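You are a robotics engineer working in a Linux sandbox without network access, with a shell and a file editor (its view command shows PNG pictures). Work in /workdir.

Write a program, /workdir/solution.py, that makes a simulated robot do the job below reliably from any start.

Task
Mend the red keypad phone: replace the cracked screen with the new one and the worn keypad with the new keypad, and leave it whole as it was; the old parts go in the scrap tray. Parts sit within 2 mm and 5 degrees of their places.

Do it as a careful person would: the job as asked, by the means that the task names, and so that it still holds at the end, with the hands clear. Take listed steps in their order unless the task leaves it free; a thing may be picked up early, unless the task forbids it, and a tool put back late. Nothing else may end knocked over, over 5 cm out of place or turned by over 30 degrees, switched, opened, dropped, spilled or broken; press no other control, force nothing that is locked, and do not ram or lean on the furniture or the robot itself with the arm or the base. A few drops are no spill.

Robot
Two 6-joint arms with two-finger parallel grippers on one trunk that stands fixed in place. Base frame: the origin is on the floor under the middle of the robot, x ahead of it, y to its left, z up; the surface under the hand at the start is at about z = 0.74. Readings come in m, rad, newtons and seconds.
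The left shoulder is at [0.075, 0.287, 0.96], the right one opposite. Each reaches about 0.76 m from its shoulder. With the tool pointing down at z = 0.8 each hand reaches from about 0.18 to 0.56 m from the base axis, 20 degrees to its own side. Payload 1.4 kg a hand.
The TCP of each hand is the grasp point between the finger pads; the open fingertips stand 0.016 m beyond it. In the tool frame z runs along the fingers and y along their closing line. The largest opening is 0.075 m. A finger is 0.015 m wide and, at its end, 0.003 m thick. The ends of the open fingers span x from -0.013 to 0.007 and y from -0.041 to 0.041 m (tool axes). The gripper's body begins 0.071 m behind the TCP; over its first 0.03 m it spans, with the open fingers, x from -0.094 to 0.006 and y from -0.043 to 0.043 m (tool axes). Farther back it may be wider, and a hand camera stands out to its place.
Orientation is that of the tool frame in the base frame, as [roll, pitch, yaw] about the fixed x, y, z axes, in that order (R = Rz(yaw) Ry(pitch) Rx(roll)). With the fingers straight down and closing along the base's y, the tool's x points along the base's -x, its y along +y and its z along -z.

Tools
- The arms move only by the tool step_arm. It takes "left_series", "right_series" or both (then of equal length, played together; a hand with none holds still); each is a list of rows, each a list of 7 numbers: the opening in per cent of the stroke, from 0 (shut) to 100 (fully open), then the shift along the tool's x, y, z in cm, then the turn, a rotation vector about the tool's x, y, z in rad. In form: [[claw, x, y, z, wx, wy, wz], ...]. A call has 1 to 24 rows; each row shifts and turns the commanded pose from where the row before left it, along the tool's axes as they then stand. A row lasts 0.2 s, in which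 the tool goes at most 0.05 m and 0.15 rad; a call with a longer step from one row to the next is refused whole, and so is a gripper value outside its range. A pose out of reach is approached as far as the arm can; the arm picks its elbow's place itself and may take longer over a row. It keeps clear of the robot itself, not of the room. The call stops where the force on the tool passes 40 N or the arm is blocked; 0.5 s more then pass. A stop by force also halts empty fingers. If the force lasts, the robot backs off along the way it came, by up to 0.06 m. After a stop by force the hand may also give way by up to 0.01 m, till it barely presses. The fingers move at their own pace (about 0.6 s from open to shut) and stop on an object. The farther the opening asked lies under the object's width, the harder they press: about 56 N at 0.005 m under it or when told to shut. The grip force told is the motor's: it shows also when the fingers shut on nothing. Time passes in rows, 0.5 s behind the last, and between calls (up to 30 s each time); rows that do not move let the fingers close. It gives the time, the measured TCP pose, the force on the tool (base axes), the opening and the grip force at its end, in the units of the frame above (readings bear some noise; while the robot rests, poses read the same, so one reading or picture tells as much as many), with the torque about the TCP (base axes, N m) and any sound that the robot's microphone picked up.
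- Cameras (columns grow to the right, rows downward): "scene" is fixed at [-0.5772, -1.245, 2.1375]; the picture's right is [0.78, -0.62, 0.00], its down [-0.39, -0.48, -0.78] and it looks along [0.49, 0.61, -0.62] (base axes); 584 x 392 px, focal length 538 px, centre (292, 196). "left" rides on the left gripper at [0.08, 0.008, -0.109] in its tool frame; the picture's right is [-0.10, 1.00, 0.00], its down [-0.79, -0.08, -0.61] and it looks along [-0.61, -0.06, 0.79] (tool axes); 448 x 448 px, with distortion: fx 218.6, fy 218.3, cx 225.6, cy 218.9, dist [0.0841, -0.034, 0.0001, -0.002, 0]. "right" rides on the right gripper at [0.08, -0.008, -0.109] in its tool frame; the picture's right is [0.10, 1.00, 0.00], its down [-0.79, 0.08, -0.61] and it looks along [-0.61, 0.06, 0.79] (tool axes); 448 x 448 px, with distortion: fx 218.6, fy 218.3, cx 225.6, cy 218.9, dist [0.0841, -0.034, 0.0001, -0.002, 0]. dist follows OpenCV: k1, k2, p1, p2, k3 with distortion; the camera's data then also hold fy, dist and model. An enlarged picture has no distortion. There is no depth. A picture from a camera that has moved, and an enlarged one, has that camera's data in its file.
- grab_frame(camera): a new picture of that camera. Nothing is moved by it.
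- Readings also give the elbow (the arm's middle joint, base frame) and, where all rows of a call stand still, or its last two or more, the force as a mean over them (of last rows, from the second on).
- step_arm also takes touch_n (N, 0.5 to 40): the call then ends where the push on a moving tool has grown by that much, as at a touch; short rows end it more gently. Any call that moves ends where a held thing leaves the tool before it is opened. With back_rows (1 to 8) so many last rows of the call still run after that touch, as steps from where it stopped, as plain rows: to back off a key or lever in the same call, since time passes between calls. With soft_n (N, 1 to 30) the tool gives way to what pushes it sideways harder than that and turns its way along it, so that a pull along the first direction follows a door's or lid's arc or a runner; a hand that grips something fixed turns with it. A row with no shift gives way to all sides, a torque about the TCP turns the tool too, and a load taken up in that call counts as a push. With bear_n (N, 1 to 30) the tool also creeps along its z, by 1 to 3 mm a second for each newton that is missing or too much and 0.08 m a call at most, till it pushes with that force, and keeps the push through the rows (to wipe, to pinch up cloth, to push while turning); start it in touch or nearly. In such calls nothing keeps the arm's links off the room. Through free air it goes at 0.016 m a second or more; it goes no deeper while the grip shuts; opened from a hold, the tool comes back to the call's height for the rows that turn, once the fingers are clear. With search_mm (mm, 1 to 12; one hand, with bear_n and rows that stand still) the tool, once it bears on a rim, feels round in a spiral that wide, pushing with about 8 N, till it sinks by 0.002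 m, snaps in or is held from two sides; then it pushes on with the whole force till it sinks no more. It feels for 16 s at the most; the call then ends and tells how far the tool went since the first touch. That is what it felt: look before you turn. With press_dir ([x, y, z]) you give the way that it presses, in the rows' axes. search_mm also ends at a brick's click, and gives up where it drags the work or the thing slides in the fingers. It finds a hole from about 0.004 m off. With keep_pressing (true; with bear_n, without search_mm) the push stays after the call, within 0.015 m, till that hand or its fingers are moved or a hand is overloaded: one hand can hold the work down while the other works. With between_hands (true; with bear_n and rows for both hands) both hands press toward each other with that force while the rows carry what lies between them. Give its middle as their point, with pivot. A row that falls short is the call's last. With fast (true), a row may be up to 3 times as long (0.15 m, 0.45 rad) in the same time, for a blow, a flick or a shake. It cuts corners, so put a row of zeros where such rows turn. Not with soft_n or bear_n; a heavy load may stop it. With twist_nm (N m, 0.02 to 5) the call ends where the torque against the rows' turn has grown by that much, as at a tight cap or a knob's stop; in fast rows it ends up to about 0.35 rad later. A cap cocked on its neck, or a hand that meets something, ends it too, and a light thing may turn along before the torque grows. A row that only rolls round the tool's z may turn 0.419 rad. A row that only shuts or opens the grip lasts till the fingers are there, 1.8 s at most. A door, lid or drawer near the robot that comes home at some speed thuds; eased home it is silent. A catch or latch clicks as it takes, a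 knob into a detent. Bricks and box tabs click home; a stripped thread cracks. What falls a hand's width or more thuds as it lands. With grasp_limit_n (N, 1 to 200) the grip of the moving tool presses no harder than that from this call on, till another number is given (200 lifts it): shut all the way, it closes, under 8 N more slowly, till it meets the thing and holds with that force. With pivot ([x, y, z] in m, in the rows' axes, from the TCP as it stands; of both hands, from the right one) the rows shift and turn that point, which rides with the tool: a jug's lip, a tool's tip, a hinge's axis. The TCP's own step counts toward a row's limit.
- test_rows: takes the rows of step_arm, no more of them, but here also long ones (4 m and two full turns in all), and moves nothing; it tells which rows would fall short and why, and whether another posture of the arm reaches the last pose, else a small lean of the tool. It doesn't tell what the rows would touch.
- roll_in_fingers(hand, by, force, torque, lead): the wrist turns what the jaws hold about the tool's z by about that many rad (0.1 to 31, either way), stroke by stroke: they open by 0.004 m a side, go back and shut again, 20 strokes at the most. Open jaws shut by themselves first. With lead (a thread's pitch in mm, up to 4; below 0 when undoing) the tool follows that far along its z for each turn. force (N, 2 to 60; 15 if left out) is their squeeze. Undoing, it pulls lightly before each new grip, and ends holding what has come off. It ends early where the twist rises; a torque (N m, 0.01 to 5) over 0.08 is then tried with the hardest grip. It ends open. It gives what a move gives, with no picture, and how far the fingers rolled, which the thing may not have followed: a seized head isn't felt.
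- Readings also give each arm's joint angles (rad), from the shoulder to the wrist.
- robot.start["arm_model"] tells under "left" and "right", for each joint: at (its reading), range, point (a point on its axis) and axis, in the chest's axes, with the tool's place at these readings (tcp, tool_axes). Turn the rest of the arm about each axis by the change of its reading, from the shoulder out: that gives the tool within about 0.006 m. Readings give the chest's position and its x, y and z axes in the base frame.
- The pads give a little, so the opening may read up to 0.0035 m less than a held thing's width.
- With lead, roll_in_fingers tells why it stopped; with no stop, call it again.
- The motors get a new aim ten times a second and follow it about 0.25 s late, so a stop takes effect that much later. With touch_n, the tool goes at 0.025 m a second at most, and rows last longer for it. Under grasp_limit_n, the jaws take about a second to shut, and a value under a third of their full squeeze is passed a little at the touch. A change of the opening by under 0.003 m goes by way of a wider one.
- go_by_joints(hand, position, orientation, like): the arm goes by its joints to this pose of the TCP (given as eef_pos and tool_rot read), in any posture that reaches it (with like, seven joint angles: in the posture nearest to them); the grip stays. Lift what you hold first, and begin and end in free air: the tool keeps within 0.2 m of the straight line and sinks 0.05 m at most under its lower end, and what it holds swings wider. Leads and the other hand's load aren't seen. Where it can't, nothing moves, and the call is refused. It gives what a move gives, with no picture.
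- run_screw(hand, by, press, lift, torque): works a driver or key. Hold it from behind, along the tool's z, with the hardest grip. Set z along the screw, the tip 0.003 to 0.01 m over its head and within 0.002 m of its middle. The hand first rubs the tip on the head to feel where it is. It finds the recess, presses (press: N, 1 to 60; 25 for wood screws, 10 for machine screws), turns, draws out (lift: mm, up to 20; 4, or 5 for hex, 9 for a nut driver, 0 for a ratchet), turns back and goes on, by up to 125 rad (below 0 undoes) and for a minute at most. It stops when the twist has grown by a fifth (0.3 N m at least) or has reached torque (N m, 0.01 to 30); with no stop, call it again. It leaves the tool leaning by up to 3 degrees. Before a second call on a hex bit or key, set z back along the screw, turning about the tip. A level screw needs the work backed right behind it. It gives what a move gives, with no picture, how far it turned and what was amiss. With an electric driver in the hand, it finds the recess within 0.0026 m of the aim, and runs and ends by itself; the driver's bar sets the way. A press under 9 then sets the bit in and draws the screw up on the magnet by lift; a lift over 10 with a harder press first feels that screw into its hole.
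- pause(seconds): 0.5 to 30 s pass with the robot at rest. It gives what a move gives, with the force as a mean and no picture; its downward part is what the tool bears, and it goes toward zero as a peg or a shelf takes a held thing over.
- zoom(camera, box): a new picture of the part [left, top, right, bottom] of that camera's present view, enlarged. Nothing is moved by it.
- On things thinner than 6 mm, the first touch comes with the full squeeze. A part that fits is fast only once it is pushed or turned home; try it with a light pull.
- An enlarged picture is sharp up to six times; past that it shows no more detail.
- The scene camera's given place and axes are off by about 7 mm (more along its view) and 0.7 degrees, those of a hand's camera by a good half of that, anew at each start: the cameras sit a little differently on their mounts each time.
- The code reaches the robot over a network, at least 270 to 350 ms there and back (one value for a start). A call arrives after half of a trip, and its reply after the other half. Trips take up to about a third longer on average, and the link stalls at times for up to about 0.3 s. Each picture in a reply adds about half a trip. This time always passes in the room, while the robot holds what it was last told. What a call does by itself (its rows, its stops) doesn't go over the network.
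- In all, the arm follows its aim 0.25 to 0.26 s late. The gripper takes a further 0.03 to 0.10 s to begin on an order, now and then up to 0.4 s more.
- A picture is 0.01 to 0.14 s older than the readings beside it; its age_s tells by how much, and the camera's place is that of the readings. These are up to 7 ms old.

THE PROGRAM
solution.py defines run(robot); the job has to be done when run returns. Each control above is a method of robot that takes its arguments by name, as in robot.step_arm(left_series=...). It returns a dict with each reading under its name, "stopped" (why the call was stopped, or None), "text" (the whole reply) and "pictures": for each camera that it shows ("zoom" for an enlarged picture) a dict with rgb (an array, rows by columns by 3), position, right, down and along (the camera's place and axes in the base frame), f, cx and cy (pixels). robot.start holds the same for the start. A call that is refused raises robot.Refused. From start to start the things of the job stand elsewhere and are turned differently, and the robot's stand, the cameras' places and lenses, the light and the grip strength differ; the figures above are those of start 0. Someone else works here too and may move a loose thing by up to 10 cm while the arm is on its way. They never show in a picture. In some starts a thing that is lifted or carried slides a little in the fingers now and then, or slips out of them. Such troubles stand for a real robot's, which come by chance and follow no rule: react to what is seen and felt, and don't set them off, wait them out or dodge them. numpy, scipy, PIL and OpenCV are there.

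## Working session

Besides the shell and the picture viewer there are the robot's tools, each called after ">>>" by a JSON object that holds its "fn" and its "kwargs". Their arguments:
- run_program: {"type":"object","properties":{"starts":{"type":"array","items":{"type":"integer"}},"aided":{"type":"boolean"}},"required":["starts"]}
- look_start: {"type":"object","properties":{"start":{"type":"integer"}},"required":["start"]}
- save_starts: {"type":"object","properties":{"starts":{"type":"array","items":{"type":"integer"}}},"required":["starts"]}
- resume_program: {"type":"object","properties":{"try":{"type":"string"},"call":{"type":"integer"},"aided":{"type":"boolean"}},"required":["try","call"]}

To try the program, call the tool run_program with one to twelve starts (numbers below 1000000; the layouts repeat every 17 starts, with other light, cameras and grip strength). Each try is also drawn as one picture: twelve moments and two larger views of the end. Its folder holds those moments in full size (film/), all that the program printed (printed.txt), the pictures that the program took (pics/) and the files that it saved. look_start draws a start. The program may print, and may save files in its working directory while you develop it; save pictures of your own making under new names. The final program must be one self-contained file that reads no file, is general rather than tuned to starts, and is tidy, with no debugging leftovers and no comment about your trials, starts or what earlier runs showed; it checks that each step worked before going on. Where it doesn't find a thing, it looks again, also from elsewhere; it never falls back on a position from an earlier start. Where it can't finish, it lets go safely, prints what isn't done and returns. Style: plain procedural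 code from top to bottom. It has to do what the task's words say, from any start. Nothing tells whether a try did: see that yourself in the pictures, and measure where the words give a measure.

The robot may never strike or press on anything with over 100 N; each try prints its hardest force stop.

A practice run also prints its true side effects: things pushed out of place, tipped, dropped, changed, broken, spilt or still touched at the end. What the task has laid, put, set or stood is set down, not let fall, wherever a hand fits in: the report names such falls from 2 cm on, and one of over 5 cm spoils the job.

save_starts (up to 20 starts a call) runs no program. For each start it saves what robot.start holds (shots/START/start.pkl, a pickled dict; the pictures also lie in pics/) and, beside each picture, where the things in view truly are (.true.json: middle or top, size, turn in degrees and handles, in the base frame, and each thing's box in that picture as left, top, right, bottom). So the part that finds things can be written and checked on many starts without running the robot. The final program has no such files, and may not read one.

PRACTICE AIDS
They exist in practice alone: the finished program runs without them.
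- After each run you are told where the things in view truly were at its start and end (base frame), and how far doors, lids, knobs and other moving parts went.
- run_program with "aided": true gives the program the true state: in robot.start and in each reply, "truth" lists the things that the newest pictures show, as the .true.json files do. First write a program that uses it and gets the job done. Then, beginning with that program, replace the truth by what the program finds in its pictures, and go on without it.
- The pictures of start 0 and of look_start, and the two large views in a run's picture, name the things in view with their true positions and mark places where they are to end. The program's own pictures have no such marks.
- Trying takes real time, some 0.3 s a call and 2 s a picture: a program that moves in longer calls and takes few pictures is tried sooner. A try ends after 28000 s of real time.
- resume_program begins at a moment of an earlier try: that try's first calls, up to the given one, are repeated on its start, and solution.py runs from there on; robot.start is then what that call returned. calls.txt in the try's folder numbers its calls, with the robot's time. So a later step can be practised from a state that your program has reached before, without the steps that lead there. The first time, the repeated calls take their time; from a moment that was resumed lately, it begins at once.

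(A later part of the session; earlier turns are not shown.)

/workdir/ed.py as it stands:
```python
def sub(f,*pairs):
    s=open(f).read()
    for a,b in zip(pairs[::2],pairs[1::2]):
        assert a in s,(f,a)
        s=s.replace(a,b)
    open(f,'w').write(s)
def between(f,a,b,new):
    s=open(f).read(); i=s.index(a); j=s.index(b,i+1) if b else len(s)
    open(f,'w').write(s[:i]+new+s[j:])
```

```bash
cd /workdir; for s in 13 12; do ./pr 011_start$s | grep '^\[' | sed -n '/choose new screen/,/choose cover/p' | grep -v 'sight\|held\|\] phone' | sed 's/heel.*lag/lag/; s/  */ /g; s/op 0.*//' | cut -c1-120; done
```

```text
[97 173s] choose new screen right 10.0
[103 184s] miss [ 0.2 0.6 -1.1 -3. -0.5 2.4]
[105 187s] miss [ 0.8 0.6 -0.1 -3. -3.3 1.9]
[109 192s] picked new screen 0.035
[113 202s] miss [ 0.4 0.1 -1.8 -6.9 -2.7 -1. ]
[115 205s] miss [ 0.1 -0.2 -1.5 -6.1 0. -1. ]
[117 208s] miss [ 0.2 -0.4 -1.7 -7. -1.7 -1.9]
[119 211s] miss [-0.7 0.3 -1.7 0.2 2.9 -0.7]
[121 214s] miss [ 0.7 1.1 1.8 5.3 -6.2 -0.4]
[123 217s] miss [-0.3 -0. 0.5 -3.7 -0.7 5.2]
[125 217s] >>> hover off [ 0.2 0.1 3. 3.1 1.8 -5.3]
[126 223s] send right 8 lag [ 3.4 6.6 7.6 -17.9 -7. 8.1] F [0.2, -0.4, 1.0] 
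[128 223s] >>> down off [-0.3 -0.2 0.6 -4. 4.2 -7.7]
[129 225s] send right 3 lag [ 2.6 20. 16.1 -14.2 -5. 6.5] F [1.0, 0.1, 2.2] 
[131 225s] >>> press 3 off [ 0. 0.1 0.2 -3. 1.8 -6.1]
[132 228s] send right 3 lag [ 1.6 42.4 27.2 -3.7 -1.9 6.2] F [1.7, -0.4, 7.5] 
[134 228s] >>> press 8 off [ 0.4 0.1 -0.4 -6.6 0.3 -12.2]
[135 235s] send right 21 lag [ 3.5 14.9 10.6 -9.6 -6.2 6.2] F [-0.9, -1.2, 2.9] 
[137 235s] >>> wiggle 0.04 off [ 0.4 0.1 -0.3 0.3 -0.4 -6.3]
[138 242s] send right 21 lag [ 3.4 14.8 10.9 -8.1 -5.9 11.2] F [-1.2, -1.6, 3.0] 
[140 242s] >>> wiggle 0.07 off [ 0.7 0.2 -0.3 -1.4 -1.3 -4.9]
[141 244s] send right 1 lag [ 3.3 6.1 4.9 -10.2 -7.2 11.4] F [0.4, -1.9, 2.2] 
[142 246s] send right 2 lag [ 3.5 6.2 4.9 -9.8 -6.5 11.5] F [1.3, 1.1, 1.6] 
[143 248s] send right 9 lag [ 4.3 -28. -9. 6.5 -7.2 10. ] F [0.9, -0.5, -1.8] 
[144 248s] >>> final new screen 0.9996198415047266 [ 1.2 -0. 1.1 4.2 0.9 -2.5] [26. 0. 29. 0. 0. 0.]
[147 254s] look_around new keypad right [ 380. -250.4 750. ] 0.1545 [-50.8 -42.4 -12.6 -89.2 24.4 174.7]
[147 254s] choose new keypad right 10.0
[153 265s] miss [-1.5 0.7 -1.2 -5. 11.6 -2.4]
[155 267s] miss [-0.1 0.4 -0.2 -6.3 5.3 7.8]
[159 273s] picked new keypad 0.035
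[163 283s] miss [ 2.6 1.1 -4.5 -2.3 -9.8 -5.8]
[165 286s] miss [ 2.2 0.9 -4.2 -0.4 9.9 -4. ]
[167 288s] miss [ 2.6 0.7 -3.7 -18.7 -41.3 -11.9]
[169 291s] miss [ 5.7 -0. -5. -3.7 -205.8 3.5]
[171 294s] miss [ 9.1 -0.9 -3.6 45. -41.7 40.9]
[173 297s] miss [ 3.3 1.1 -2.4 -25. -139.5 -15.5]
[175 300s] miss [ 1.1 -0.3 -12.4 37.7 -617.3 18.1]
[177 303s] miss [ 1.1 0. -11. 43.6 -654.3 8.7]
[179 306s] miss [ 0.3 -0.2 -10.9 47.4 -653.8 3.4]
[181 308s] miss [ -0.5 -0.9 -10.9 51.4 -654.6 3.5]
[184 311s] >>> hover off [ 2.8 1.7 15.2 -43.2 684.6 -7.9]
[185 315s] send right 8 lag [ -5.7 85.9 22.9 -144.6 39.5 -1.2] F [-6.7, -3.7, 22.3] 
[187 315s] >>> down off [ 3.4 2. 15.7 -41. 692.8 -15. ]
[188 317s] send right 3 lag [ -6.5 99.7 31.2 -140.7 41.7 -1.7] F [-5.7, -1.8, 22.4] 
[190 317s] >>> press 3 off [ 4. 1.9 15.3 -57.4 694.4 -15.1]
[191 320s] send right 3 lag [ -7.2 120.8 44.7 -135.6 45.7 -1.9] F [-6.3, -2.9, 26.4] 
[193 320s] >>> press 8 off [ 4. 2. 15.7 -61.2 693.6 -16.2]
[194 326s] send right 21 lag [ -7.1 93.9 30.5 -136.7 41.4 0.9] F [-4.6, -2.5, 21.8] 
[196 326s] >>> wiggle 0.04 off [ 2.7 1.9 14.5 -70.4 651.1 -14.4]
[197 333s] send right 21 lag [ -8. 94. 32.2 -132.1 39.7 4.3] F [-5.9, -2.0, 21.3] 
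[199 333s] >>> wiggle 0.07 off [ 4.5 2.1 16.3 -62.2 729.1 -23.6]
[200 335s] send right 1 lag [ -7.8 84.4 28.4 -133.2 38. 3.6] F [-5.8, -1.9, 20.3] 
[201 337s] send right 2 lag [ -12.6 85.1 29.5 -121. 51.8 0.7] F [-4.3, -2.4, 19.2] 
[202 339s] send right 9 lag [ -6.7 -8.6 -14.5 -5.4 16.2 2. ] F [0.1, 0.3, -0.2] 
[203 339s] >>> final new keypad 0.5754315707758905 [ -2.7 0.3 -4. 12.3 -20.9 -3. ] [ 3. 5. 29. 0. 0. 69.8]
[204 339s] choose cover left 10.0
[97 172s] choose new screen left 14.999999999999998
[104 189s] miss [ 5.2 -3.9 8.2 -17.6 -17.9 -2.2]
[106 191s] miss [-0.5 1.5 -0.5 0.4 0.8 0.7]
[110 197s] picked new screen 0.035
[114 205s] miss [ 0.6 0.9 -1.9 -7.7 -8.3 2.3]
[116 208s] miss [ 0.2 0.7 -1.4 -7.4 -5.1 3.3]
[118 211s] miss [ 0.3 -0.1 -1.5 -11.9 -7. 0.2]
[120 214s] miss [ 0.3 -0.2 -1.3 -13.2 -6.9 -1.1]
[122 216s] miss [ 0.2 -0.2 -1.1 -8.4 -5.6 2.2]
[124 219s] miss [-0. -0.3 -0.8 -7.5 -4. 3.1]
[126 219s] >>> hover off [-0.3 0.5 4.2 11.6 6.8 1. ]
[127 223s] send left 8 lag [-1.4 16.7 -2.2 -8.3 11.7 11.2] F [-3.2, 0.9, 0.7] 
[129 223s] >>> down off [ 1.7 -0.3 2. 8.9 1.2 2.6]
[130 226s] send left 3 lag [-2.2 31.7 7.6 0.6 13.7 10. ] F [0.1, 0.5, 3.7] 
[132 226s] >>> press 3 off [ 1.6 -0.3 1.7 9.8 -0. 2.3]
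[133 229s] send left 3 lag [-1.9 55.4 19.8 16. 17.2 8.4] F [0.5, -0.5, 8.2] 
[135 229s] >>> press 8 off [ 0.2 0.1 0.1 11.4 0.3 3.6]
[136 235s] send left 21 lag [-1.3 24.2 2.2 -2.1 13.1 2.5] F [-1.2, 0.6, 3.4] 
[138 235s] >>> wiggle 0.04 off [ 0.4 -0.1 0.1 7.3 0.3 8.6]
[139 242s] send left 21 lag [-1.4 24.5 2. -2.5 19.4 5.4] F [-1.5, 0.3, 2.1] 
[141 242s] >>> wiggle 0.07 off [ 0.6 -0.2 -0.1 2. 1.9 6.1]
[142 244s] send left 1 lag [-0.5 13.8 -4.2 -8.2 17.6 5.4] F [-1.7, 1.2, 1.3] 
[143 246s] send left 2 lag [-0.7 13.8 -4.1 -8.3 16.1 5.3] F [-1.9, 0.3, 0.8] 
[144 248s] send left 9 lag [ 0.9 -20.1 -14. 11.4 15.1 5.5] F [1.1, 0.0, -1.8] 
[145 248s] >>> final new screen 0.9994149429812145 [ 1.3 0.6 1.5 0.2 0.3 14.3] [26. 0. 29. 0. 0. 17.5]
[149 258s] look_around new keypad right [ 380. -117.2 750. ] 0.1545 [ -25.6 52.6 4.2 -17.8 -1.9 -296. ]
[149 258s] choose new keypad left 10.0
[156 275s] miss [ 2.4 -0.9 -0.2 -3.3 -7.6 0.1]
[158 277s] miss [ 1.3 -0.4 -0. -2.2 -3.4 -0.2]
[162 283s] picked new keypad 0.035
[166 292s] miss [ 3.3 0.9 -4.2 14.4 -97.9 9.2]
[168 295s] miss [ 0.8 1.8 -0.5 24. -27.5 10.7]
[170 298s] miss [ 0.4 1.6 -0.2 17.6 6.1 5. ]
[172 300s] miss [ -0.1 1.4 0.1 -15.6 33.8 -8. ]
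[174 303s] miss [ 2.1 -0.2 -3.8 -7.5 -20.5 -1.4]
[176 305s] miss [ 1.9 -0.3 -3.7 -16.1 -6.6 -5. ]
[178 308s] miss [ 7.7 -0.8 -3.6 -51.1 73.3 0.5]
[180 312s] miss [ 1. -0.6 -3.3 -8.8 64. 0.3]
[182 315s] miss [ 0.6 -0.4 -3.2 3.5 108.3 4.9]
[184 318s] miss [ -0. -0.3 -2.2 -3.4 131.6 2. ]
[187 321s] >>> hover off [ 0.2 0.2 5.4 -1. -151.1 -4.5]
[188 325s] send left 8 lag [ -5.4 38.6 3.8 -56.7 20.8 13.5] F [-3.2, 1.0, 7.5] 
[190 325s] >>> down off [ 0.5 0. 5.1 2. -189.5 -1.5]
[191 328s] send left 3 lag [ -5.5 53.3 12.6 -56.4 23.5 13.1] F [-1.4, 0.5, 9.0] 
[193 328s] >>> press 3 off [ 0.6 -0.1 5. 33.1 -211. 9.4]
[194 331s] send left 3 lag [ -5.7 77.1 24. -52.4 29.7 12.4] F [-1.1, -1.0, 12.6] 
[196 331s] >>> press 8 off [ 0.9 -0.2 4.5 51.3 -236.9 16.8]
[197 338s] send left 21 lag [ -4.8 47.6 9.3 -49.6 20. 2.9] F [-2.3, 1.3, 8.6] 
[199 338s] >>> wiggle 0.04 off [ 0.9 -0.8 5.2 149.5 -318.2 41.5]
[200 344s] send left 21 lag [ -0.8 47.2 10.3 -44.7 24.2 2.6] F [-4.3, 0.9, 8.8] 
[202 344s] >>> wiggle 0.07 off [ 2.1 -0.5 0.4 74.4 -622. 9.1]
[203 347s] send left 1 lag [ -0.6 37.6 5.1 -44. 21.2 3.1] F [-1.7, -0.1, 7.0] 
[204 348s] send left 2 lag [ -0.2 31.5 5.5 -17.2 18.9 2.1] F [0.4, 0.5, 2.5] 
[205 351s] send left 9 lag [ 0.2 -16.6 -8.2 -3.5 12.9 2.8] F [2.5, -1.8, -1.0] 
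[206 351s] >>> final new keypad 0.546520922620596 [ 2.7 -1.4 0.6 -51.2 -46.2 -13.6] [-1. -1. 29. 0. 0. 0.]
[207 351s] choose cover left 10.0
```

```bash
cd /workdir && ls -la . src runs | head -100 && cat build.sh
```

```text
.:
total 5068
drwxr-xr-x  8 agent agent    4096 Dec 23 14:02 .
drwxr-xr-x 22 root  root     4096 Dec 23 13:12 ..
-rw-r--r--  1 agent agent    2670 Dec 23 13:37 ba.py
-rw-r--r--  1 agent agent    3685 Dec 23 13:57 ba2.py
-rwxr-xr-x  1 agent agent     253 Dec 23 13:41 build.sh
-rw-r--r--  1 agent agent     389 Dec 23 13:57 crop.py
-rw-r--r--  1 agent agent    2559 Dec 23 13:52 dv.py
-rw-r--r--  1 agent agent     295 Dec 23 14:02 ed.py
-rw-r--r--  1 agent agent     739 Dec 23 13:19 exp1.py
-rw-r--r--  1 agent agent    1252 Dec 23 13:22 exp2.py
-rw-r--r--  1 agent agent    1776 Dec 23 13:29 exp3.py
-rw-r--r--  1 agent agent    4755 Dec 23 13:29 explib.py
-rw-r--r--  1 agent agent    1373 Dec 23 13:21 kin.py
-rw-r--r--  1 agent agent     628 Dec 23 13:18 mont.py
-rw-r--r--  1 agent agent 2623215 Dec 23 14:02 o.png
-rw-r--r--  1 agent agent 2324230 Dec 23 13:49 o2.png
drwxr-xr-x  2 agent agent    4096 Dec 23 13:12 pics
-rwxr-xr-x  1 agent agent      66 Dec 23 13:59 pr
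drwxr-xr-x 19 agent agent    4096 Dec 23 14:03 runs
drwxr-xr-x 19 agent agent    4096 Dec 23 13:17 shots
-rw-r--r--  1 agent agent   47537 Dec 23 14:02 solution.py
drwxr-xr-x  2 agent agent    4096 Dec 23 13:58 src
drwxr-xr-x  3 agent agent    4096 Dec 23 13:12 start0
-rw-r--r--  1 agent agent     800 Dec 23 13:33 t1.py
-rw-r--r--  1 agent agent     311 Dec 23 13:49 t10.py
-rw-r--r--  1 agent agent    1703 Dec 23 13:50 t11.py
-rw-r--r--  1 agent agent     235 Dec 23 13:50 t12.py
-rw-r--r--  1 agent agent    1543 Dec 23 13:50 t13.py
-rw-r--r--  1 agent agent    1049 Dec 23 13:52 t14.py
-rw-r--r--  1 agent agent    1125 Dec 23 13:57 t15.py
-rw-r--r--  1 agent agent    1132 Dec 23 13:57 t16.py
-rw-r--r--  1 agent agent     966 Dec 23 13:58 t17.py
-rw-r--r--  1 agent agent     213 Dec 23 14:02 t18.py
-rw-r--r--  1 agent agent    1223 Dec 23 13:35 t2.py
-rw-r--r--  1 agent agent    1705 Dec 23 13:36 t3.py
-rw-r--r--  1 agent agent    1149 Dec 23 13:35 t4.py
-rw-r--r--  1 agent agent    1455 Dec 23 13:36 t5.py
-rw-r--r--  1 agent agent    1426 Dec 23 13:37 t6.py
-rw-r--r--  1 agent agent    1898 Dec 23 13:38 t7.py
-rw-r--r--  1 agent agent    1036 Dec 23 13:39 t8.py
-rw-r--r--  1 agent agent    1547 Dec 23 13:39 t9.py
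drwxr-xr-x  2 agent agent    4096 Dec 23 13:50 tmp
-rw-r--r--  1 agent agent    8709 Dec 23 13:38 vis.py
-rw-r--r--  1 agent agent    3264 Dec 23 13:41 x1.py
-rw-r--r--  1 agent agent    2736 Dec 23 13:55 x2.py

runs:
total 76
drwxr-xr-x 19 agent agent 4096 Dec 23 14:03 .
drwxr-xr-x  8 agent agent 4096 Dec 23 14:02 ..
drwxr-xr-x  4 agent agent 4096 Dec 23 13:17 002_start0
drwxr-xr-x  4 agent agent 4096 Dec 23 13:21 003_start0
drwxr-xr-x  4 agent agent 4096 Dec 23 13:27 004_start13
drwxr-xr-x  4 agent agent 4096 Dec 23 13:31 005_start0
drwxr-xr-x  4 agent agent 4096 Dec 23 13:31 005_start2
drwxr-xr-x  4 agent agent 4096 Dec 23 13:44 006_start12
drwxr-xr-x  4 agent agent 4096 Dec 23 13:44 006_start13
drwxr-xr-x  4 agent agent 4096 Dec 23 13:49 007_start12
drwxr-xr-x  4 agent agent 4096 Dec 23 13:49 007_start13
drwxr-xr-x  4 agent agent 4096 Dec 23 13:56 008_start12
drwxr-xr-x  4 agent agent 4096 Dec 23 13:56 008_start13
drwxr-xr-x  4 agent agent 4096 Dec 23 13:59 009_start0
drwxr-xr-x  4 agent agent 4096 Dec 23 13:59 009_start12
drwxr-xr-x  4 agent agent 4096 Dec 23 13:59 009_start13
drwxr-xr-x  4 agent agent 4096 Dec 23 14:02 010_start13
drwxr-xr-x  4 agent agent 4096 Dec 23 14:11 011_start12
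drwxr-xr-x  4 agent agent 4096 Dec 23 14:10 011_start13

src:
total 64
drwxr-xr-x 2 agent agent  4096 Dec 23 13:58 .
drwxr-xr-x 8 agent agent  4096 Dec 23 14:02 ..
-rw-r--r-- 1 agent agent  1786 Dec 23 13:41 a_geom.py
-rw-r--r-- 1 agent agent  7462 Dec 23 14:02 b_models.py
-rw-r--r-- 1 agent agent 10703 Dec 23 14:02 c_vision.py
-rw-r--r-- 1 agent agent 10146 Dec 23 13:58 d_arm.py
-rw-r--r-- 1 agent agent  3658 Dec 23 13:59 dev.py
-rw-r--r-- 1 agent agent  6701 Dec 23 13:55 e_find.py
-rw-r--r-- 1 agent agent  4345 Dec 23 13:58 f_handle.py
#!/bin/bash
# build.sh dev [main.py] | final
cd /workdir
if [ "$1" = final ]; then cat src/[a-h]_*.py | grep -v '# DEV$' > solution.py
else cat src/[a-h]_*.py $2 src/dev.py > solution.py; fi
python3 -c "import ast;ast.parse(open('solution.py').read())"
```

```bash
cd /workdir && cat src/a_geom.py src/b_models.py src/c_vision.py
```

```text
"""Mend the keypad phone: cover off, old parts to the scrap tray, new parts in, cover on.

The arms are soft and their readings are some degrees off, so every grasp and every fit is steered by
the hand cameras: outline models of the fingers, the vice and the parts are fitted to the pictures.
Poses are 4 x 4 matrices in metres. A thing's own frame has its origin under its middle, x toward the
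phone's screen end and z up. Outlines are written in millimetres.
"""
import itertools

import cv2
import numpy as np
from numpy.linalg import inv, norm
from scipy.ndimage import gaussian_filter1d
from scipy.spatial.transform import Rotation

MM = 0.001
DEG = np.pi / 180
TABLE_Z = 0.74


# ---------------------------------------------------------------- poses

def frame(x=0.0, y=0.0, z=0.0, yaw=0.0):
    c, s = np.cos(yaw), np.sin(yaw)
    return np.array([[c, -s, 0, x], [s, c, 0, y], [0, 0, 1, z], [0, 0, 0, 1.0]])


def apply(pose, points):
    return np.asarray(points) @ pose[:3, :3].T + pose[:3, 3]


def gap(goal, pose):
    """The shift and the turn, in base axes, that lead from pose to goal."""
    return np.r_[goal[:3, 3] - pose[:3, 3], Rotation.from_matrix(goal[:3, :3] @ pose[:3, :3].T).as_rotvec()]


def moved(pose, step):
    result = pose.copy()
    result[:3, :3] = Rotation.from_rotvec(step[3:]).as_matrix() @ pose[:3, :3]
    result[:3, 3] += step[:3]
    return result


def raised(pose, height):
    return frame(z=height) @ pose


def yaw_of(pose):
    return np.arctan2(-pose[0, 1], pose[1, 1])


def tilt_of(pose):
    return np.arccos(np.clip(pose[2, 2], -1, 1))


def levelled(pose, z):
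    return frame(pose[0, 3], pose[1, 3], z, yaw_of(pose))


def corners(pose, low, high):
    return apply(pose, np.array(list(itertools.product(*zip(low, high)))) * MM)


# ---------------------------------------------------------------- what the things look like

MAT, PLATE, YELLOW, DARK = (95, 135, 155), (68, 70, 74), (175, 138, 38), (35, 34, 34)
RED, TAN, WHITE, SILVER = (150, 42, 46), (175, 157, 110), (210, 208, 202), (180, 183, 185)
GLASS, DEAD_GLASS, ORANGE = (108, 122, 108), (78, 86, 76), (210, 140, 34)
CIRCUIT, TRAY, TABLE, GROUND = (35, 72, 50), (185, 65, 38), (155, 153, 146), (75, 110, 120)
GROUNDS = (GROUND, TABLE, TRAY)  # what a loose part may be seen against
RED_KEY, GREEN_KEY, GROOVE = (180, 62, 55), (80, 146, 82), (120, 106, 70)


def sides(which, x0, x1, y0, y1, z, inner, outer, trim=1.5, seen=0):
    """Edges of a level rectangle: near, far, right, left. With seen = 1 an edge counts only when the
    camera is on its inner side, with seen = -1 only when it is on its outer side."""
    edges = {"n": ((x0, y0 + trim, z), (x0, y1 - trim, z), (-1, 0, 0)),
             "f": ((x1, y0 + trim, z), (x1, y1 - trim, z), (1, 0, 0)),
             "r": ((x0 + trim, y0, z), (x1 - trim, y0, z), (0, -1, 0)),
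             "l": ((x0 + trim, y1, z), (x1 - trim, y1, z), (0, 1, 0))}
    return [edges[k] + (inner, outer, seen) for k in which]


def outline(edges, solids=(), grey=0.4):
    """Cuts edges into short pieces, each with the step in colour that is expected across it.
    Brightness counts only by the share 'grey', so that shadows do not pass for edges."""
    rows = []
    for start, end, outward, inner, outer, seen in edges:
        along = np.subtract(end, start)
        count = int(np.clip(round(norm(along) / 4), 1, 14))
        for t in (np.arange(count) + 0.5) / count:
            place = np.r_[start + t * along, along * min(0.5 / count, 3 / norm(along)), outward] * MM
            steps = np.log((np.broadcast_to(outer, (3, 3)) + 20.0) / np.add(inner, 20.0))
            rows.append(np.r_[place, seen, steps.ravel()])
    rows = np.array(rows)
    mix = np.eye(3) - (1 - grey) / 3
    return {"at": rows[:, :3], "half": rows[:, 3:6], "outward": rows[:, 6:9], "seen": rows[:, 9],
            "steps": rows[:, 10:].reshape(-1, 3, 3) @ mix, "solids": solids, "mix": mix}


def finger_outline(opening):
    lines = [((5.6, 2.92, 14), (5.6, 6.91, -9), (0, 1, 0)), ((5.6, 8.39, -14), (5.6, 21.26, -45), (0, 1, 0)),
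             ((-6.5, -0.12, 16), (-36.5, 1, -18.8), (0, -1, 0)), ((4, 0, 15.7), (-4, -0.12, 15.7), (0, -1, 0)),
             ((5.7, 0.3, 15), (5.7, 1.3, 15), (0.86, 0, 0.5))]
    edges = []
    for mirror in ((1, 1, 1), (1, -1, 1)):
        for start, end, outward in lines:
            ends = (np.array([start, end]) + (0, opening / MM / 2, 0)) * mirror
            edges.append((*ends, np.multiply(outward, mirror), (50, 50, 50), (110, 125, 130), 0))
    return outline(edges, grey=1.0)


def shifted(edges, by):
    return [(np.add(edge[0], by), np.add(edge[1], by)) + edge[2:] for edge in edges]


def keypad_edges(colour):
    return (sides("nrl", -24.6, 24.6, -20.05, 20.05, 1.1, colour, GROUNDS, 6, 1)
            + sides("nrl", -24.7, 24.7, -20.05, 20.05, 0.25, colour, GROUNDS, 6, -1)
            + sides("f", -22.4, 22.4, -17.9, 17.9, 7.35, colour, GROUNDS, 3, 1))


PLATE_EDGES = sides("nrl", -95, 95, -60, 60, 8.8, PLATE, MAT, 12, 1)
VICE_EDGES = (sides("f", -95, 95.3, -60, 60, 8.8, PLATE, MAT, 12, 1)
              + sides("frl", -68, -56.7, -25.9, 25.9, 25.65, YELLOW, PLATE, seen=1)
              + sides("frl", 56.7, 68, -25.9, 25.9, 25.65, YELLOW, PLATE, seen=1)
              + sides("f", 77.8, 89.05, -25.15, 25.15, 10.3, WHITE, PLATE))
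CIRCUIT_EDGES = (sides("nrl", -55.8, 55.8, -23.65, 23.65, 29.2, CIRCUIT, (55, 56, 60), 8)
                 + sides("f", -55.8, 55.8, -23.65, 23.65, 29.2, CIRCUIT, YELLOW, 8))
COVER_EDGES = (sides("nfrl", -55.9, 55.9, -23.96, 23.96, 0.2, RED, PLATE, 10, -1)
               + sides("nfrl", -56.2, 56.2, -23.85, 23.85, 7.25, RED, PLATE, 10, 1)
               + sides("nfrl", 11.93, 43.75, -16.3, 16.3, 8, DEAD_GLASS, RED, 2, -1)
               + sides("nfrl", -48.05, -2.85, -18.1, 18.1, 8, (110, 110, 100), RED, 2, -1))
SCREEN_EDGES = (sides("nfrl", -21, 21, -17.92, 17.92, 4.95, SILVER, GROUNDS, 2, 1)
                + sides("nfrl", -12.3, 18.55, -15.47, 15.47, 5, GLASS, SILVER, 1)
                + sides("nfrl", -20.5, -14.4, -8.78, 8.78, 5, ORANGE, SILVER, 1))
NEW_KEYPAD_EDGES = (keypad_edges(WHITE) + sides("nrl", 13.35, 21.15, -17.05, -6.3, 8.1, RED_KEY, WHITE, 1)
                    + sides("nrl", 13.35, 21.15, 6.3, 17.05, 8.1, GREEN_KEY, WHITE, 1))
WORN_KEYPAD_EDGES = (keypad_edges(TAN) + sides("rl", -20, 20, -5.27, 5.27, 8.4, TAN, GROOVE)
                     + [sides("f", 0, x, -16, 16, 8.4, TAN, GROOVE)[0] for x in (-13.95, -5.22, 3.51, 12.24)])
KEY_BLOCK = ((-21.9, -17.4, 0), (21.9, 17.4, 7))
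PHONE_BLOCK = ((-54, -22.5, 20), (54, 22.5, 28))

# Rough top views, as rectangles (x0, x1, y0, y1, colour) painted one over the other.
SCREEN_FACE = [(-23, 23, -20, 20, GROUND), (-21, 21, -18, 18, SILVER), (-12.3, 18.5, -15.5, 15.5, GLASS),
               (-20.5, -14.4, -8.8, 8.8, ORANGE)]
NEW_KEYPAD_FACE = [(-29, 27, -24, 24, GROUND), (-25, 23, -20, 20, WHITE), (13, 21, -17, -6, RED_KEY),
                   (13, 21, 6, 17, GREEN_KEY)]
WORN_KEYPAD_FACE = [(-31, 31, -26, 26, GROUND), (-24.5, 24.5, -20, 20, TAN)]
COVER_FACE = [(-64, 62, -30, 30, GROUND), (-58, 56, -24, 24, RED), (-48, -3, -18, 18, GROUND),
              (12, 44, -16, 16, GROUND)]
VICE_FACE = [(-110, 110, -75, 75, MAT), (-100, 88, -60, 60, PLATE), (-74, 68, -26, 26, YELLOW),
             (-56, 58, -24, 24, RED), (-45, 0, -18, 18, TAN), (15, 47, -16, 16, DEAD_GLASS)]
TRAY_FACE = [(-105, 105, -90, 90, TABLE), (-85, 85, -70, 70, TRAY)]

# half: half length, half width and height. seat: where it belongs along the phone.
# hold: the width between the fingers and the height of their tips above its underside.
THINGS = {
    "vice": {"half": (95, 60, 26), "face": VICE_FACE,
             "outline": outline(VICE_EDGES + PLATE_EDGES + shifted(COVER_EDGES, (0, 0, 29)), [PHONE_BLOCK])},
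    "tray": {"half": (85, 70, 24), "face": TRAY_FACE,
             "outline": outline(sides("nfrl", -85, 85, -70, 70, 24, TRAY, TABLE, 15, 1)
                                + sides("nfrl", -83.5, 83.5, -68.8, 68.8, 2, TRAY, TABLE, 15, -1))},
    "cover": {"half": (56, 24, 8), "face": COVER_FACE, "outline": outline(COVER_EDGES, grey=0.2),
              "seat": 0, "hold": (48, 3.2)},
    "worn keypad": {"half": (24.5, 20, 8.5), "face": WORN_KEYPAD_FACE,
                    "outline": outline(WORN_KEYPAD_EDGES, [KEY_BLOCK]), "seat": -25.5, "hold": (36, 2.7)},
    "cracked screen": {"half": (21, 18, 5), "face": SCREEN_FACE + [(-3, 14, -9, 4, DEAD_GLASS)],
                       "outline": outline(SCREEN_EDGES, grey=0.6), "seat": 25.5, "hold": (36, 1)},
    "new screen": {"half": (21, 18, 5), "face": SCREEN_FACE,
                   "outline": outline(SCREEN_EDGES, grey=0.6), "seat": 25.5, "hold": (36, 1)},
    "new keypad": {"half": (24.5, 20, 8.5), "face": NEW_KEYPAD_FACE,
                   "outline": outline(NEW_KEYPAD_EDGES, [KEY_BLOCK], grey=0.6), "seat": -25.5, "hold": (36, 2.7)},
}
SHUT_PHONE = outline(VICE_EDGES + shifted(COVER_EDGES, (0, 0, 29)), [PHONE_BLOCK])
OPEN_PHONE = outline(VICE_EDGES + CIRCUIT_EDGES, [PHONE_BLOCK])
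BARE_VICE = outline(VICE_EDGES, [PHONE_BLOCK])
SEAT_Z = 29 * MM


def box_of(name, margin=0.0):
    x, y, z = THINGS[name]["half"]
    return (-x - margin, -y - margin, 0), (x + margin, y + margin, z)


# ---------------------------------------------------------------- fitting outlines to pictures

def camera_pose(shot):
    pose = frame(*shot["position"])
    pose[:3, :3] = Rotation.from_matrix(np.c_[shot["right"], shot["down"], shot["along"]]).as_matrix()
    return pose


def new_picture(shot, eye):
    return {"rgb": shot["rgb"].astype(np.float32), "eye": eye, "f": shot["f"], "solids": [],
            "centre": np.array([shot["cx"], shot["cy"]]) - 0.5, "free": np.ones(shot["rgb"].shape[:2], np.float32)}


def project(picture, points):
    local = apply(inv(picture["eye"]), points)
    return local[..., :2] / np.maximum(local[..., 2:], 1e-3) * picture["f"] + picture["centre"]


def sample(image, pixels):
    flat = pixels.astype(np.float32).reshape(len(pixels), -1, 2)
    return cv2.remap(image, flat[..., 0], flat[..., 1], cv2.INTER_LINEAR).reshape(pixels.shape[:-1] + image.shape[2:])


def in_sight(picture, model, pose):
    """Which pieces of an outline face the camera with nothing solid in between."""
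    eye = picture["eye"][:3, 3]
    clear = ((apply(inv(pose), eye) - model["at"]) * model["outward"]).sum(1) * model["seen"] <= 0
    for owner, box in [(pose, box) for box in model["solids"]] + picture["solids"]:
        start = apply(inv(owner) @ pose, model["at"])
        cuts = (np.array(box)[:, None] * MM - start) / (apply(inv(owner), eye) - start + 1e-12)
        clear &= np.maximum(cuts.min(0).max(1), 0) > cuts.max(0).min(1)
    return clear


def scan_edges(picture, model, pose, reach):
    """Looks across each piece, 'reach' pixels to either side, for the expected step in colour."""
    pixels = project(picture, apply(pose, model["at"]))
    along = project(picture, apply(pose, model["at"] + model["half"])) - pixels
    normal = along[:, ::-1] * (1, -1) / np.maximum(norm(along, axis=1, keepdims=True), 1e-9)
    outward = project(picture, apply(pose, model["at"] + model["outward"])) - pixels
    normal *= np.sign((outward * normal).sum(1, keepdims=True))
    offsets = np.arange(-reach - 5, reach + 6)
    grid = (pixels[:, None, None] + offsets[:, None, None] * normal[:, None, None]
            + np.linspace(-0.85, 0.85, 7)[:, None] * along[:, None, None])
    colour = sample(picture["rgb"], grid).mean(2)
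    free = sample(picture["free"], grid).min(2) > 0.99
    free = free[:, 8:-2] & free[:, 5:-5] & free[:, 2:-8] & in_sight(picture, model, pose)[:, None]

    size = norm(model["steps"], axis=2, keepdims=True)
    ways = model["steps"] / size
    tone = (np.log(colour + 20) @ model["mix"]).swapaxes(1, 2)
    step = tone[..., 7:-3] - tone[..., 3:-7]
    height = ways @ step
    likeness = height / (norm(step, axis=1, keepdims=True) + 1e-6)
    score = np.sqrt(np.clip(height / size / 0.7 - 0.1, 0, 1)) * np.clip((likeness - 0.5) / 0.35, 0, 1)

    slope = ways @ model["mix"] @ gaussian_filter1d(colour, 0.9, axis=1, order=1).swapaxes(1, 2)
    before, here, after = slope[..., 4:-6], slope[..., 5:-5], slope[..., 6:-4]
    peak = (here >= before) & (here > after)
    where = offsets[5:-5] + peak * 0.5 * (before - after) / np.minimum(before - 2 * here + after, -1e-9)
    score = score * peak * [[1], [0.6], [0.6]]
    where = np.take_along_axis(where, score.argmax(1)[:, None], 1)[:, 0]
    return pixels, normal, score.max(1) * free, where, free[:, reach]


def sensitivity(picture, model, pose, normal):
    """Where the pieces lie in the picture, and how far they move across for a change of pose."""
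    points = apply(pose, model["at"])
    pixels = project(picture, points)
    by_shift = np.stack([((project(picture, points + d) - pixels) * normal).sum(1) / 1e-5 for d in np.eye(3) * 1e-5], 1)
    return pixels, np.c_[by_shift, np.cross(points - pose[:3, 3], by_shift)]


def likely_poses(picture, model, guess, shift, turn, pitch):
    """Slides and turns an outline about the guess; gives the few poses where most pieces meet an edge."""
    scale = picture["f"] / norm(guess[:3, 3] - picture["eye"][:3, 3])
    span = abs(model["at"][:, :2]).max()
    reach = int(scale * (1.5 * shift + turn * span)) + 4
    _, normal, score, _, _ = scan_edges(picture, model, guess, reach)
    _, rates = sensitivity(picture, model, guess, normal)
    shifts = np.linspace(-shift, shift, 2 * int(shift / pitch) + 3)
    turns = np.linspace(-turn, turn, 2 * int(turn * span / pitch / 1.5) + 3)
    steps = np.stack(np.meshgrid(shifts, shifts, 0, 0, 0, turns), -1).reshape(-1, 6)
    score = cv2.dilate(score.astype(np.float32), np.ones((1, 1 + 2 * round(pitch * scale)), np.uint8))
    score = gaussian_filter1d(score, max(1, pitch * scale), axis=1)
    columns = np.clip(np.rint(steps @ rates.T).astype(int) + reach, 0, 2 * reach)
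    votes = score[np.arange(len(rates)), columns].sum(1)
    poses = []
    while len(poses) < 3 and votes.max() > 0:
        best = steps[votes.argmax()]
        votes[norm((steps - best) * [1, 1, 0, 0, 0, span / 2], axis=1) < 4 * pitch] = 0
        poses.append(moved(guess, best))
    return poses


def refine(picture, model, pose, guess, prior, blurs):
    """Draws an outline onto the edges near it. Returns its pose and the share of it that the picture
    bears out, taking the worse of its lengthwise and its crosswise edges."""
    for blur in blurs:
        scanned, normal, score, where, visible = scan_edges(picture, model, pose, int(3 * blur) + 2)
        for _ in range(3):
            pixels, rates = sensitivity(picture, model, pose, normal)
            misses = where - ((pixels - scanned) * normal).sum(1, keepdims=True)
            merits = score * np.exp(-0.5 * (misses / (1.5 * blur)) ** 2)
            miss, merit = misses[np.arange(len(misses)), merits.argmax(1)], merits.max(1)
            weight = merit / (1 + (miss / blur) ** 2) / blur ** 2
            pose = moved(pose, np.linalg.solve(rates.T * weight @ rates + np.diag(prior),
                                               rates.T @ (weight * miss) - prior * gap(pose, guess)))
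    found = np.clip(merit / 0.3, 0, 1) / (1 + (miss / blur / 1.5) ** 4)
    crosswise = model["outward"][:, 1] == 0
    shares = [found[group].sum() / max(visible[group].sum(), min(12, group.sum() / 2))
              for group in (crosswise, ~crosswise)]
    DEV_refine(pose, found, visible)  # DEV
    return pose, 0.75 * min(shares) + 0.25 * max(shares)


def fit(picture, model, guess, shift, rise, tilt, turn):
    """Fits an outline whose pose may be off the guess by about these amounts (mm and degrees)."""
    scale = picture["f"] / norm(guess[:3, 3] - picture["eye"][:3, 3])
    prior = 1 / np.array([shift * MM, shift * MM, rise * MM, tilt * DEG, tilt * DEG, turn * DEG]) ** 2
    pitch = max(shift * MM / 12, 0.7 / scale, 0.3 * MM)
    blurs = np.geomspace(2.5 * max(1, pitch * scale), max(1, 0.25 * MM * scale), 4)
    starts = [guess] + likely_poses(picture, model, guess, shift * MM, turn * DEG, pitch)
    pose, share = max((refine(picture, model, start, guess, prior, blurs) for start in starts), key=lambda r: r[1])
    DEV_fit(picture, model, pose, share, guess, (shift, rise, tilt, turn))  # DEV
    return pose, share


def painted(face, ground, yaw, cell):
    """A thing's rough top view at this yaw, with its mask."""
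    radius = int(np.hypot(face[0][0], face[0][2]) / cell) + 1
    rows, columns = np.mgrid[-radius:radius + 1, -radius:radius + 1] * cell
    x, y = rows * np.cos(yaw) + columns * np.sin(yaw), columns * np.cos(yaw) - rows * np.sin(yaw)
    covered = [(x >= x0) & (x <= x1) & (y >= y0) & (y <= y1) for x0, x1, y0, y1, _ in face]
    colours = [ground if patch[4] == GROUND else patch[4] for patch in face]
    image = np.full(x.shape + (3,), colours[0], np.float32)
    for inside, colour in zip(covered, colours):
        image[inside] = colour
    return tones(image), covered[0].astype(np.float32)


def tones(image):
    tone = np.log(cv2.GaussianBlur(image, (0, 0), 1) + 20)
    return tone - 0.65 * tone.mean(2, keepdims=True)


def lookalikes(picture, name, ground, around, radius):
    """Poses near a place where a view from above resembles the thing, the most alike first."""
    thing = THINGS[name]
    cell = thing["half"][0] / 15
    count = int(radius / MM / cell) + 30
    grid = np.moveaxis(np.mgrid[-count:count + 1, -count:count + 1, 0:1][..., 0], 0, -1) * cell * MM + around
    pixels = project(picture, grid + (0, 0, thing["half"][2] * MM))
    shown = sample(picture["free"], pixels)[..., None]
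    view = tones(sample(picture["rgb"], pixels) * shown + np.float32(GROUND) * (1 - shown))
    matches = []
    for yaw in np.arange(-180, 180, 12) * DEG:
        face, mask = painted(thing["face"], ground, yaw, cell)
        mask /= mask.sum()
        face -= (face * mask[..., None]).sum((0, 1))
        contrast = (face ** 2 * mask[..., None]).sum()
        spread = cv2.filter2D((view ** 2).sum(2), -1, mask) - (cv2.filter2D(view, -1, mask) ** 2).sum(2)
        common = sum(cv2.filter2D(view[..., k], -1, face[..., k] * mask) for k in range(3))
        match = common / np.sqrt(contrast * (spread + 0.2 * contrast))
        peaks = np.argwhere((match > 0.55) & (match == cv2.dilate(match, np.ones((15, 15), np.uint8))))
        matches += [(match[row, column], frame(*grid[row, column], yaw)) for row, column in peaks]
    poses = []
    for _, pose in sorted(matches, key=lambda match: -match[0]):
        if all(norm(gap(pose, other) / ([8 * cell * MM] * 3 + [0.6] * 3)) > 1 for other in poses):
            poses.append(pose)
            DEV_match(_)  # DEV
            if len(poses) == 6:
                break
    return poses


def is_genuine(picture, name, pose):
    """Tells the two screens apart: only the cracked one has a mottled glass."""
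    if "screen" not in name:
        return True
    spots = np.moveaxis(np.mgrid[-6:14, -9:10, 5:6][..., 0], 0, -1) * MM
    glass = np.log(sample(picture["rgb"], project(picture, apply(pose, spots))).mean(2) + 20)
    mottle = (cv2.GaussianBlur(glass, (0, 0), 0.7) - cv2.GaussianBlur(glass, (0, 0), 3)).std()
    DEV_match(mottle)  # DEV
    return (mottle > 0.04) == (name == "cracked screen")


def search(picture, name, around, radius):
    """The thing's pose if the picture shows it within this radius of a place, else None."""
    model, size = THINGS[name]["outline"], THINGS[name]["half"][0]
    for ground in GROUNDS if "seat" in THINGS[name] else GROUNDS[:1]:
        for rough in lookalikes(picture, name, ground, around, radius):
            pose, share = fit(picture, model, rough, 6 + size / 8, 15, 5, 8)
            pose, share = fit(picture, model, pose, 6, 10, 4, 3)
            if share > 0.6 and abs(pose[2, 3] - around[2]) < 0.035 and is_genuine(picture, name, pose):
                return pose
    return None
```

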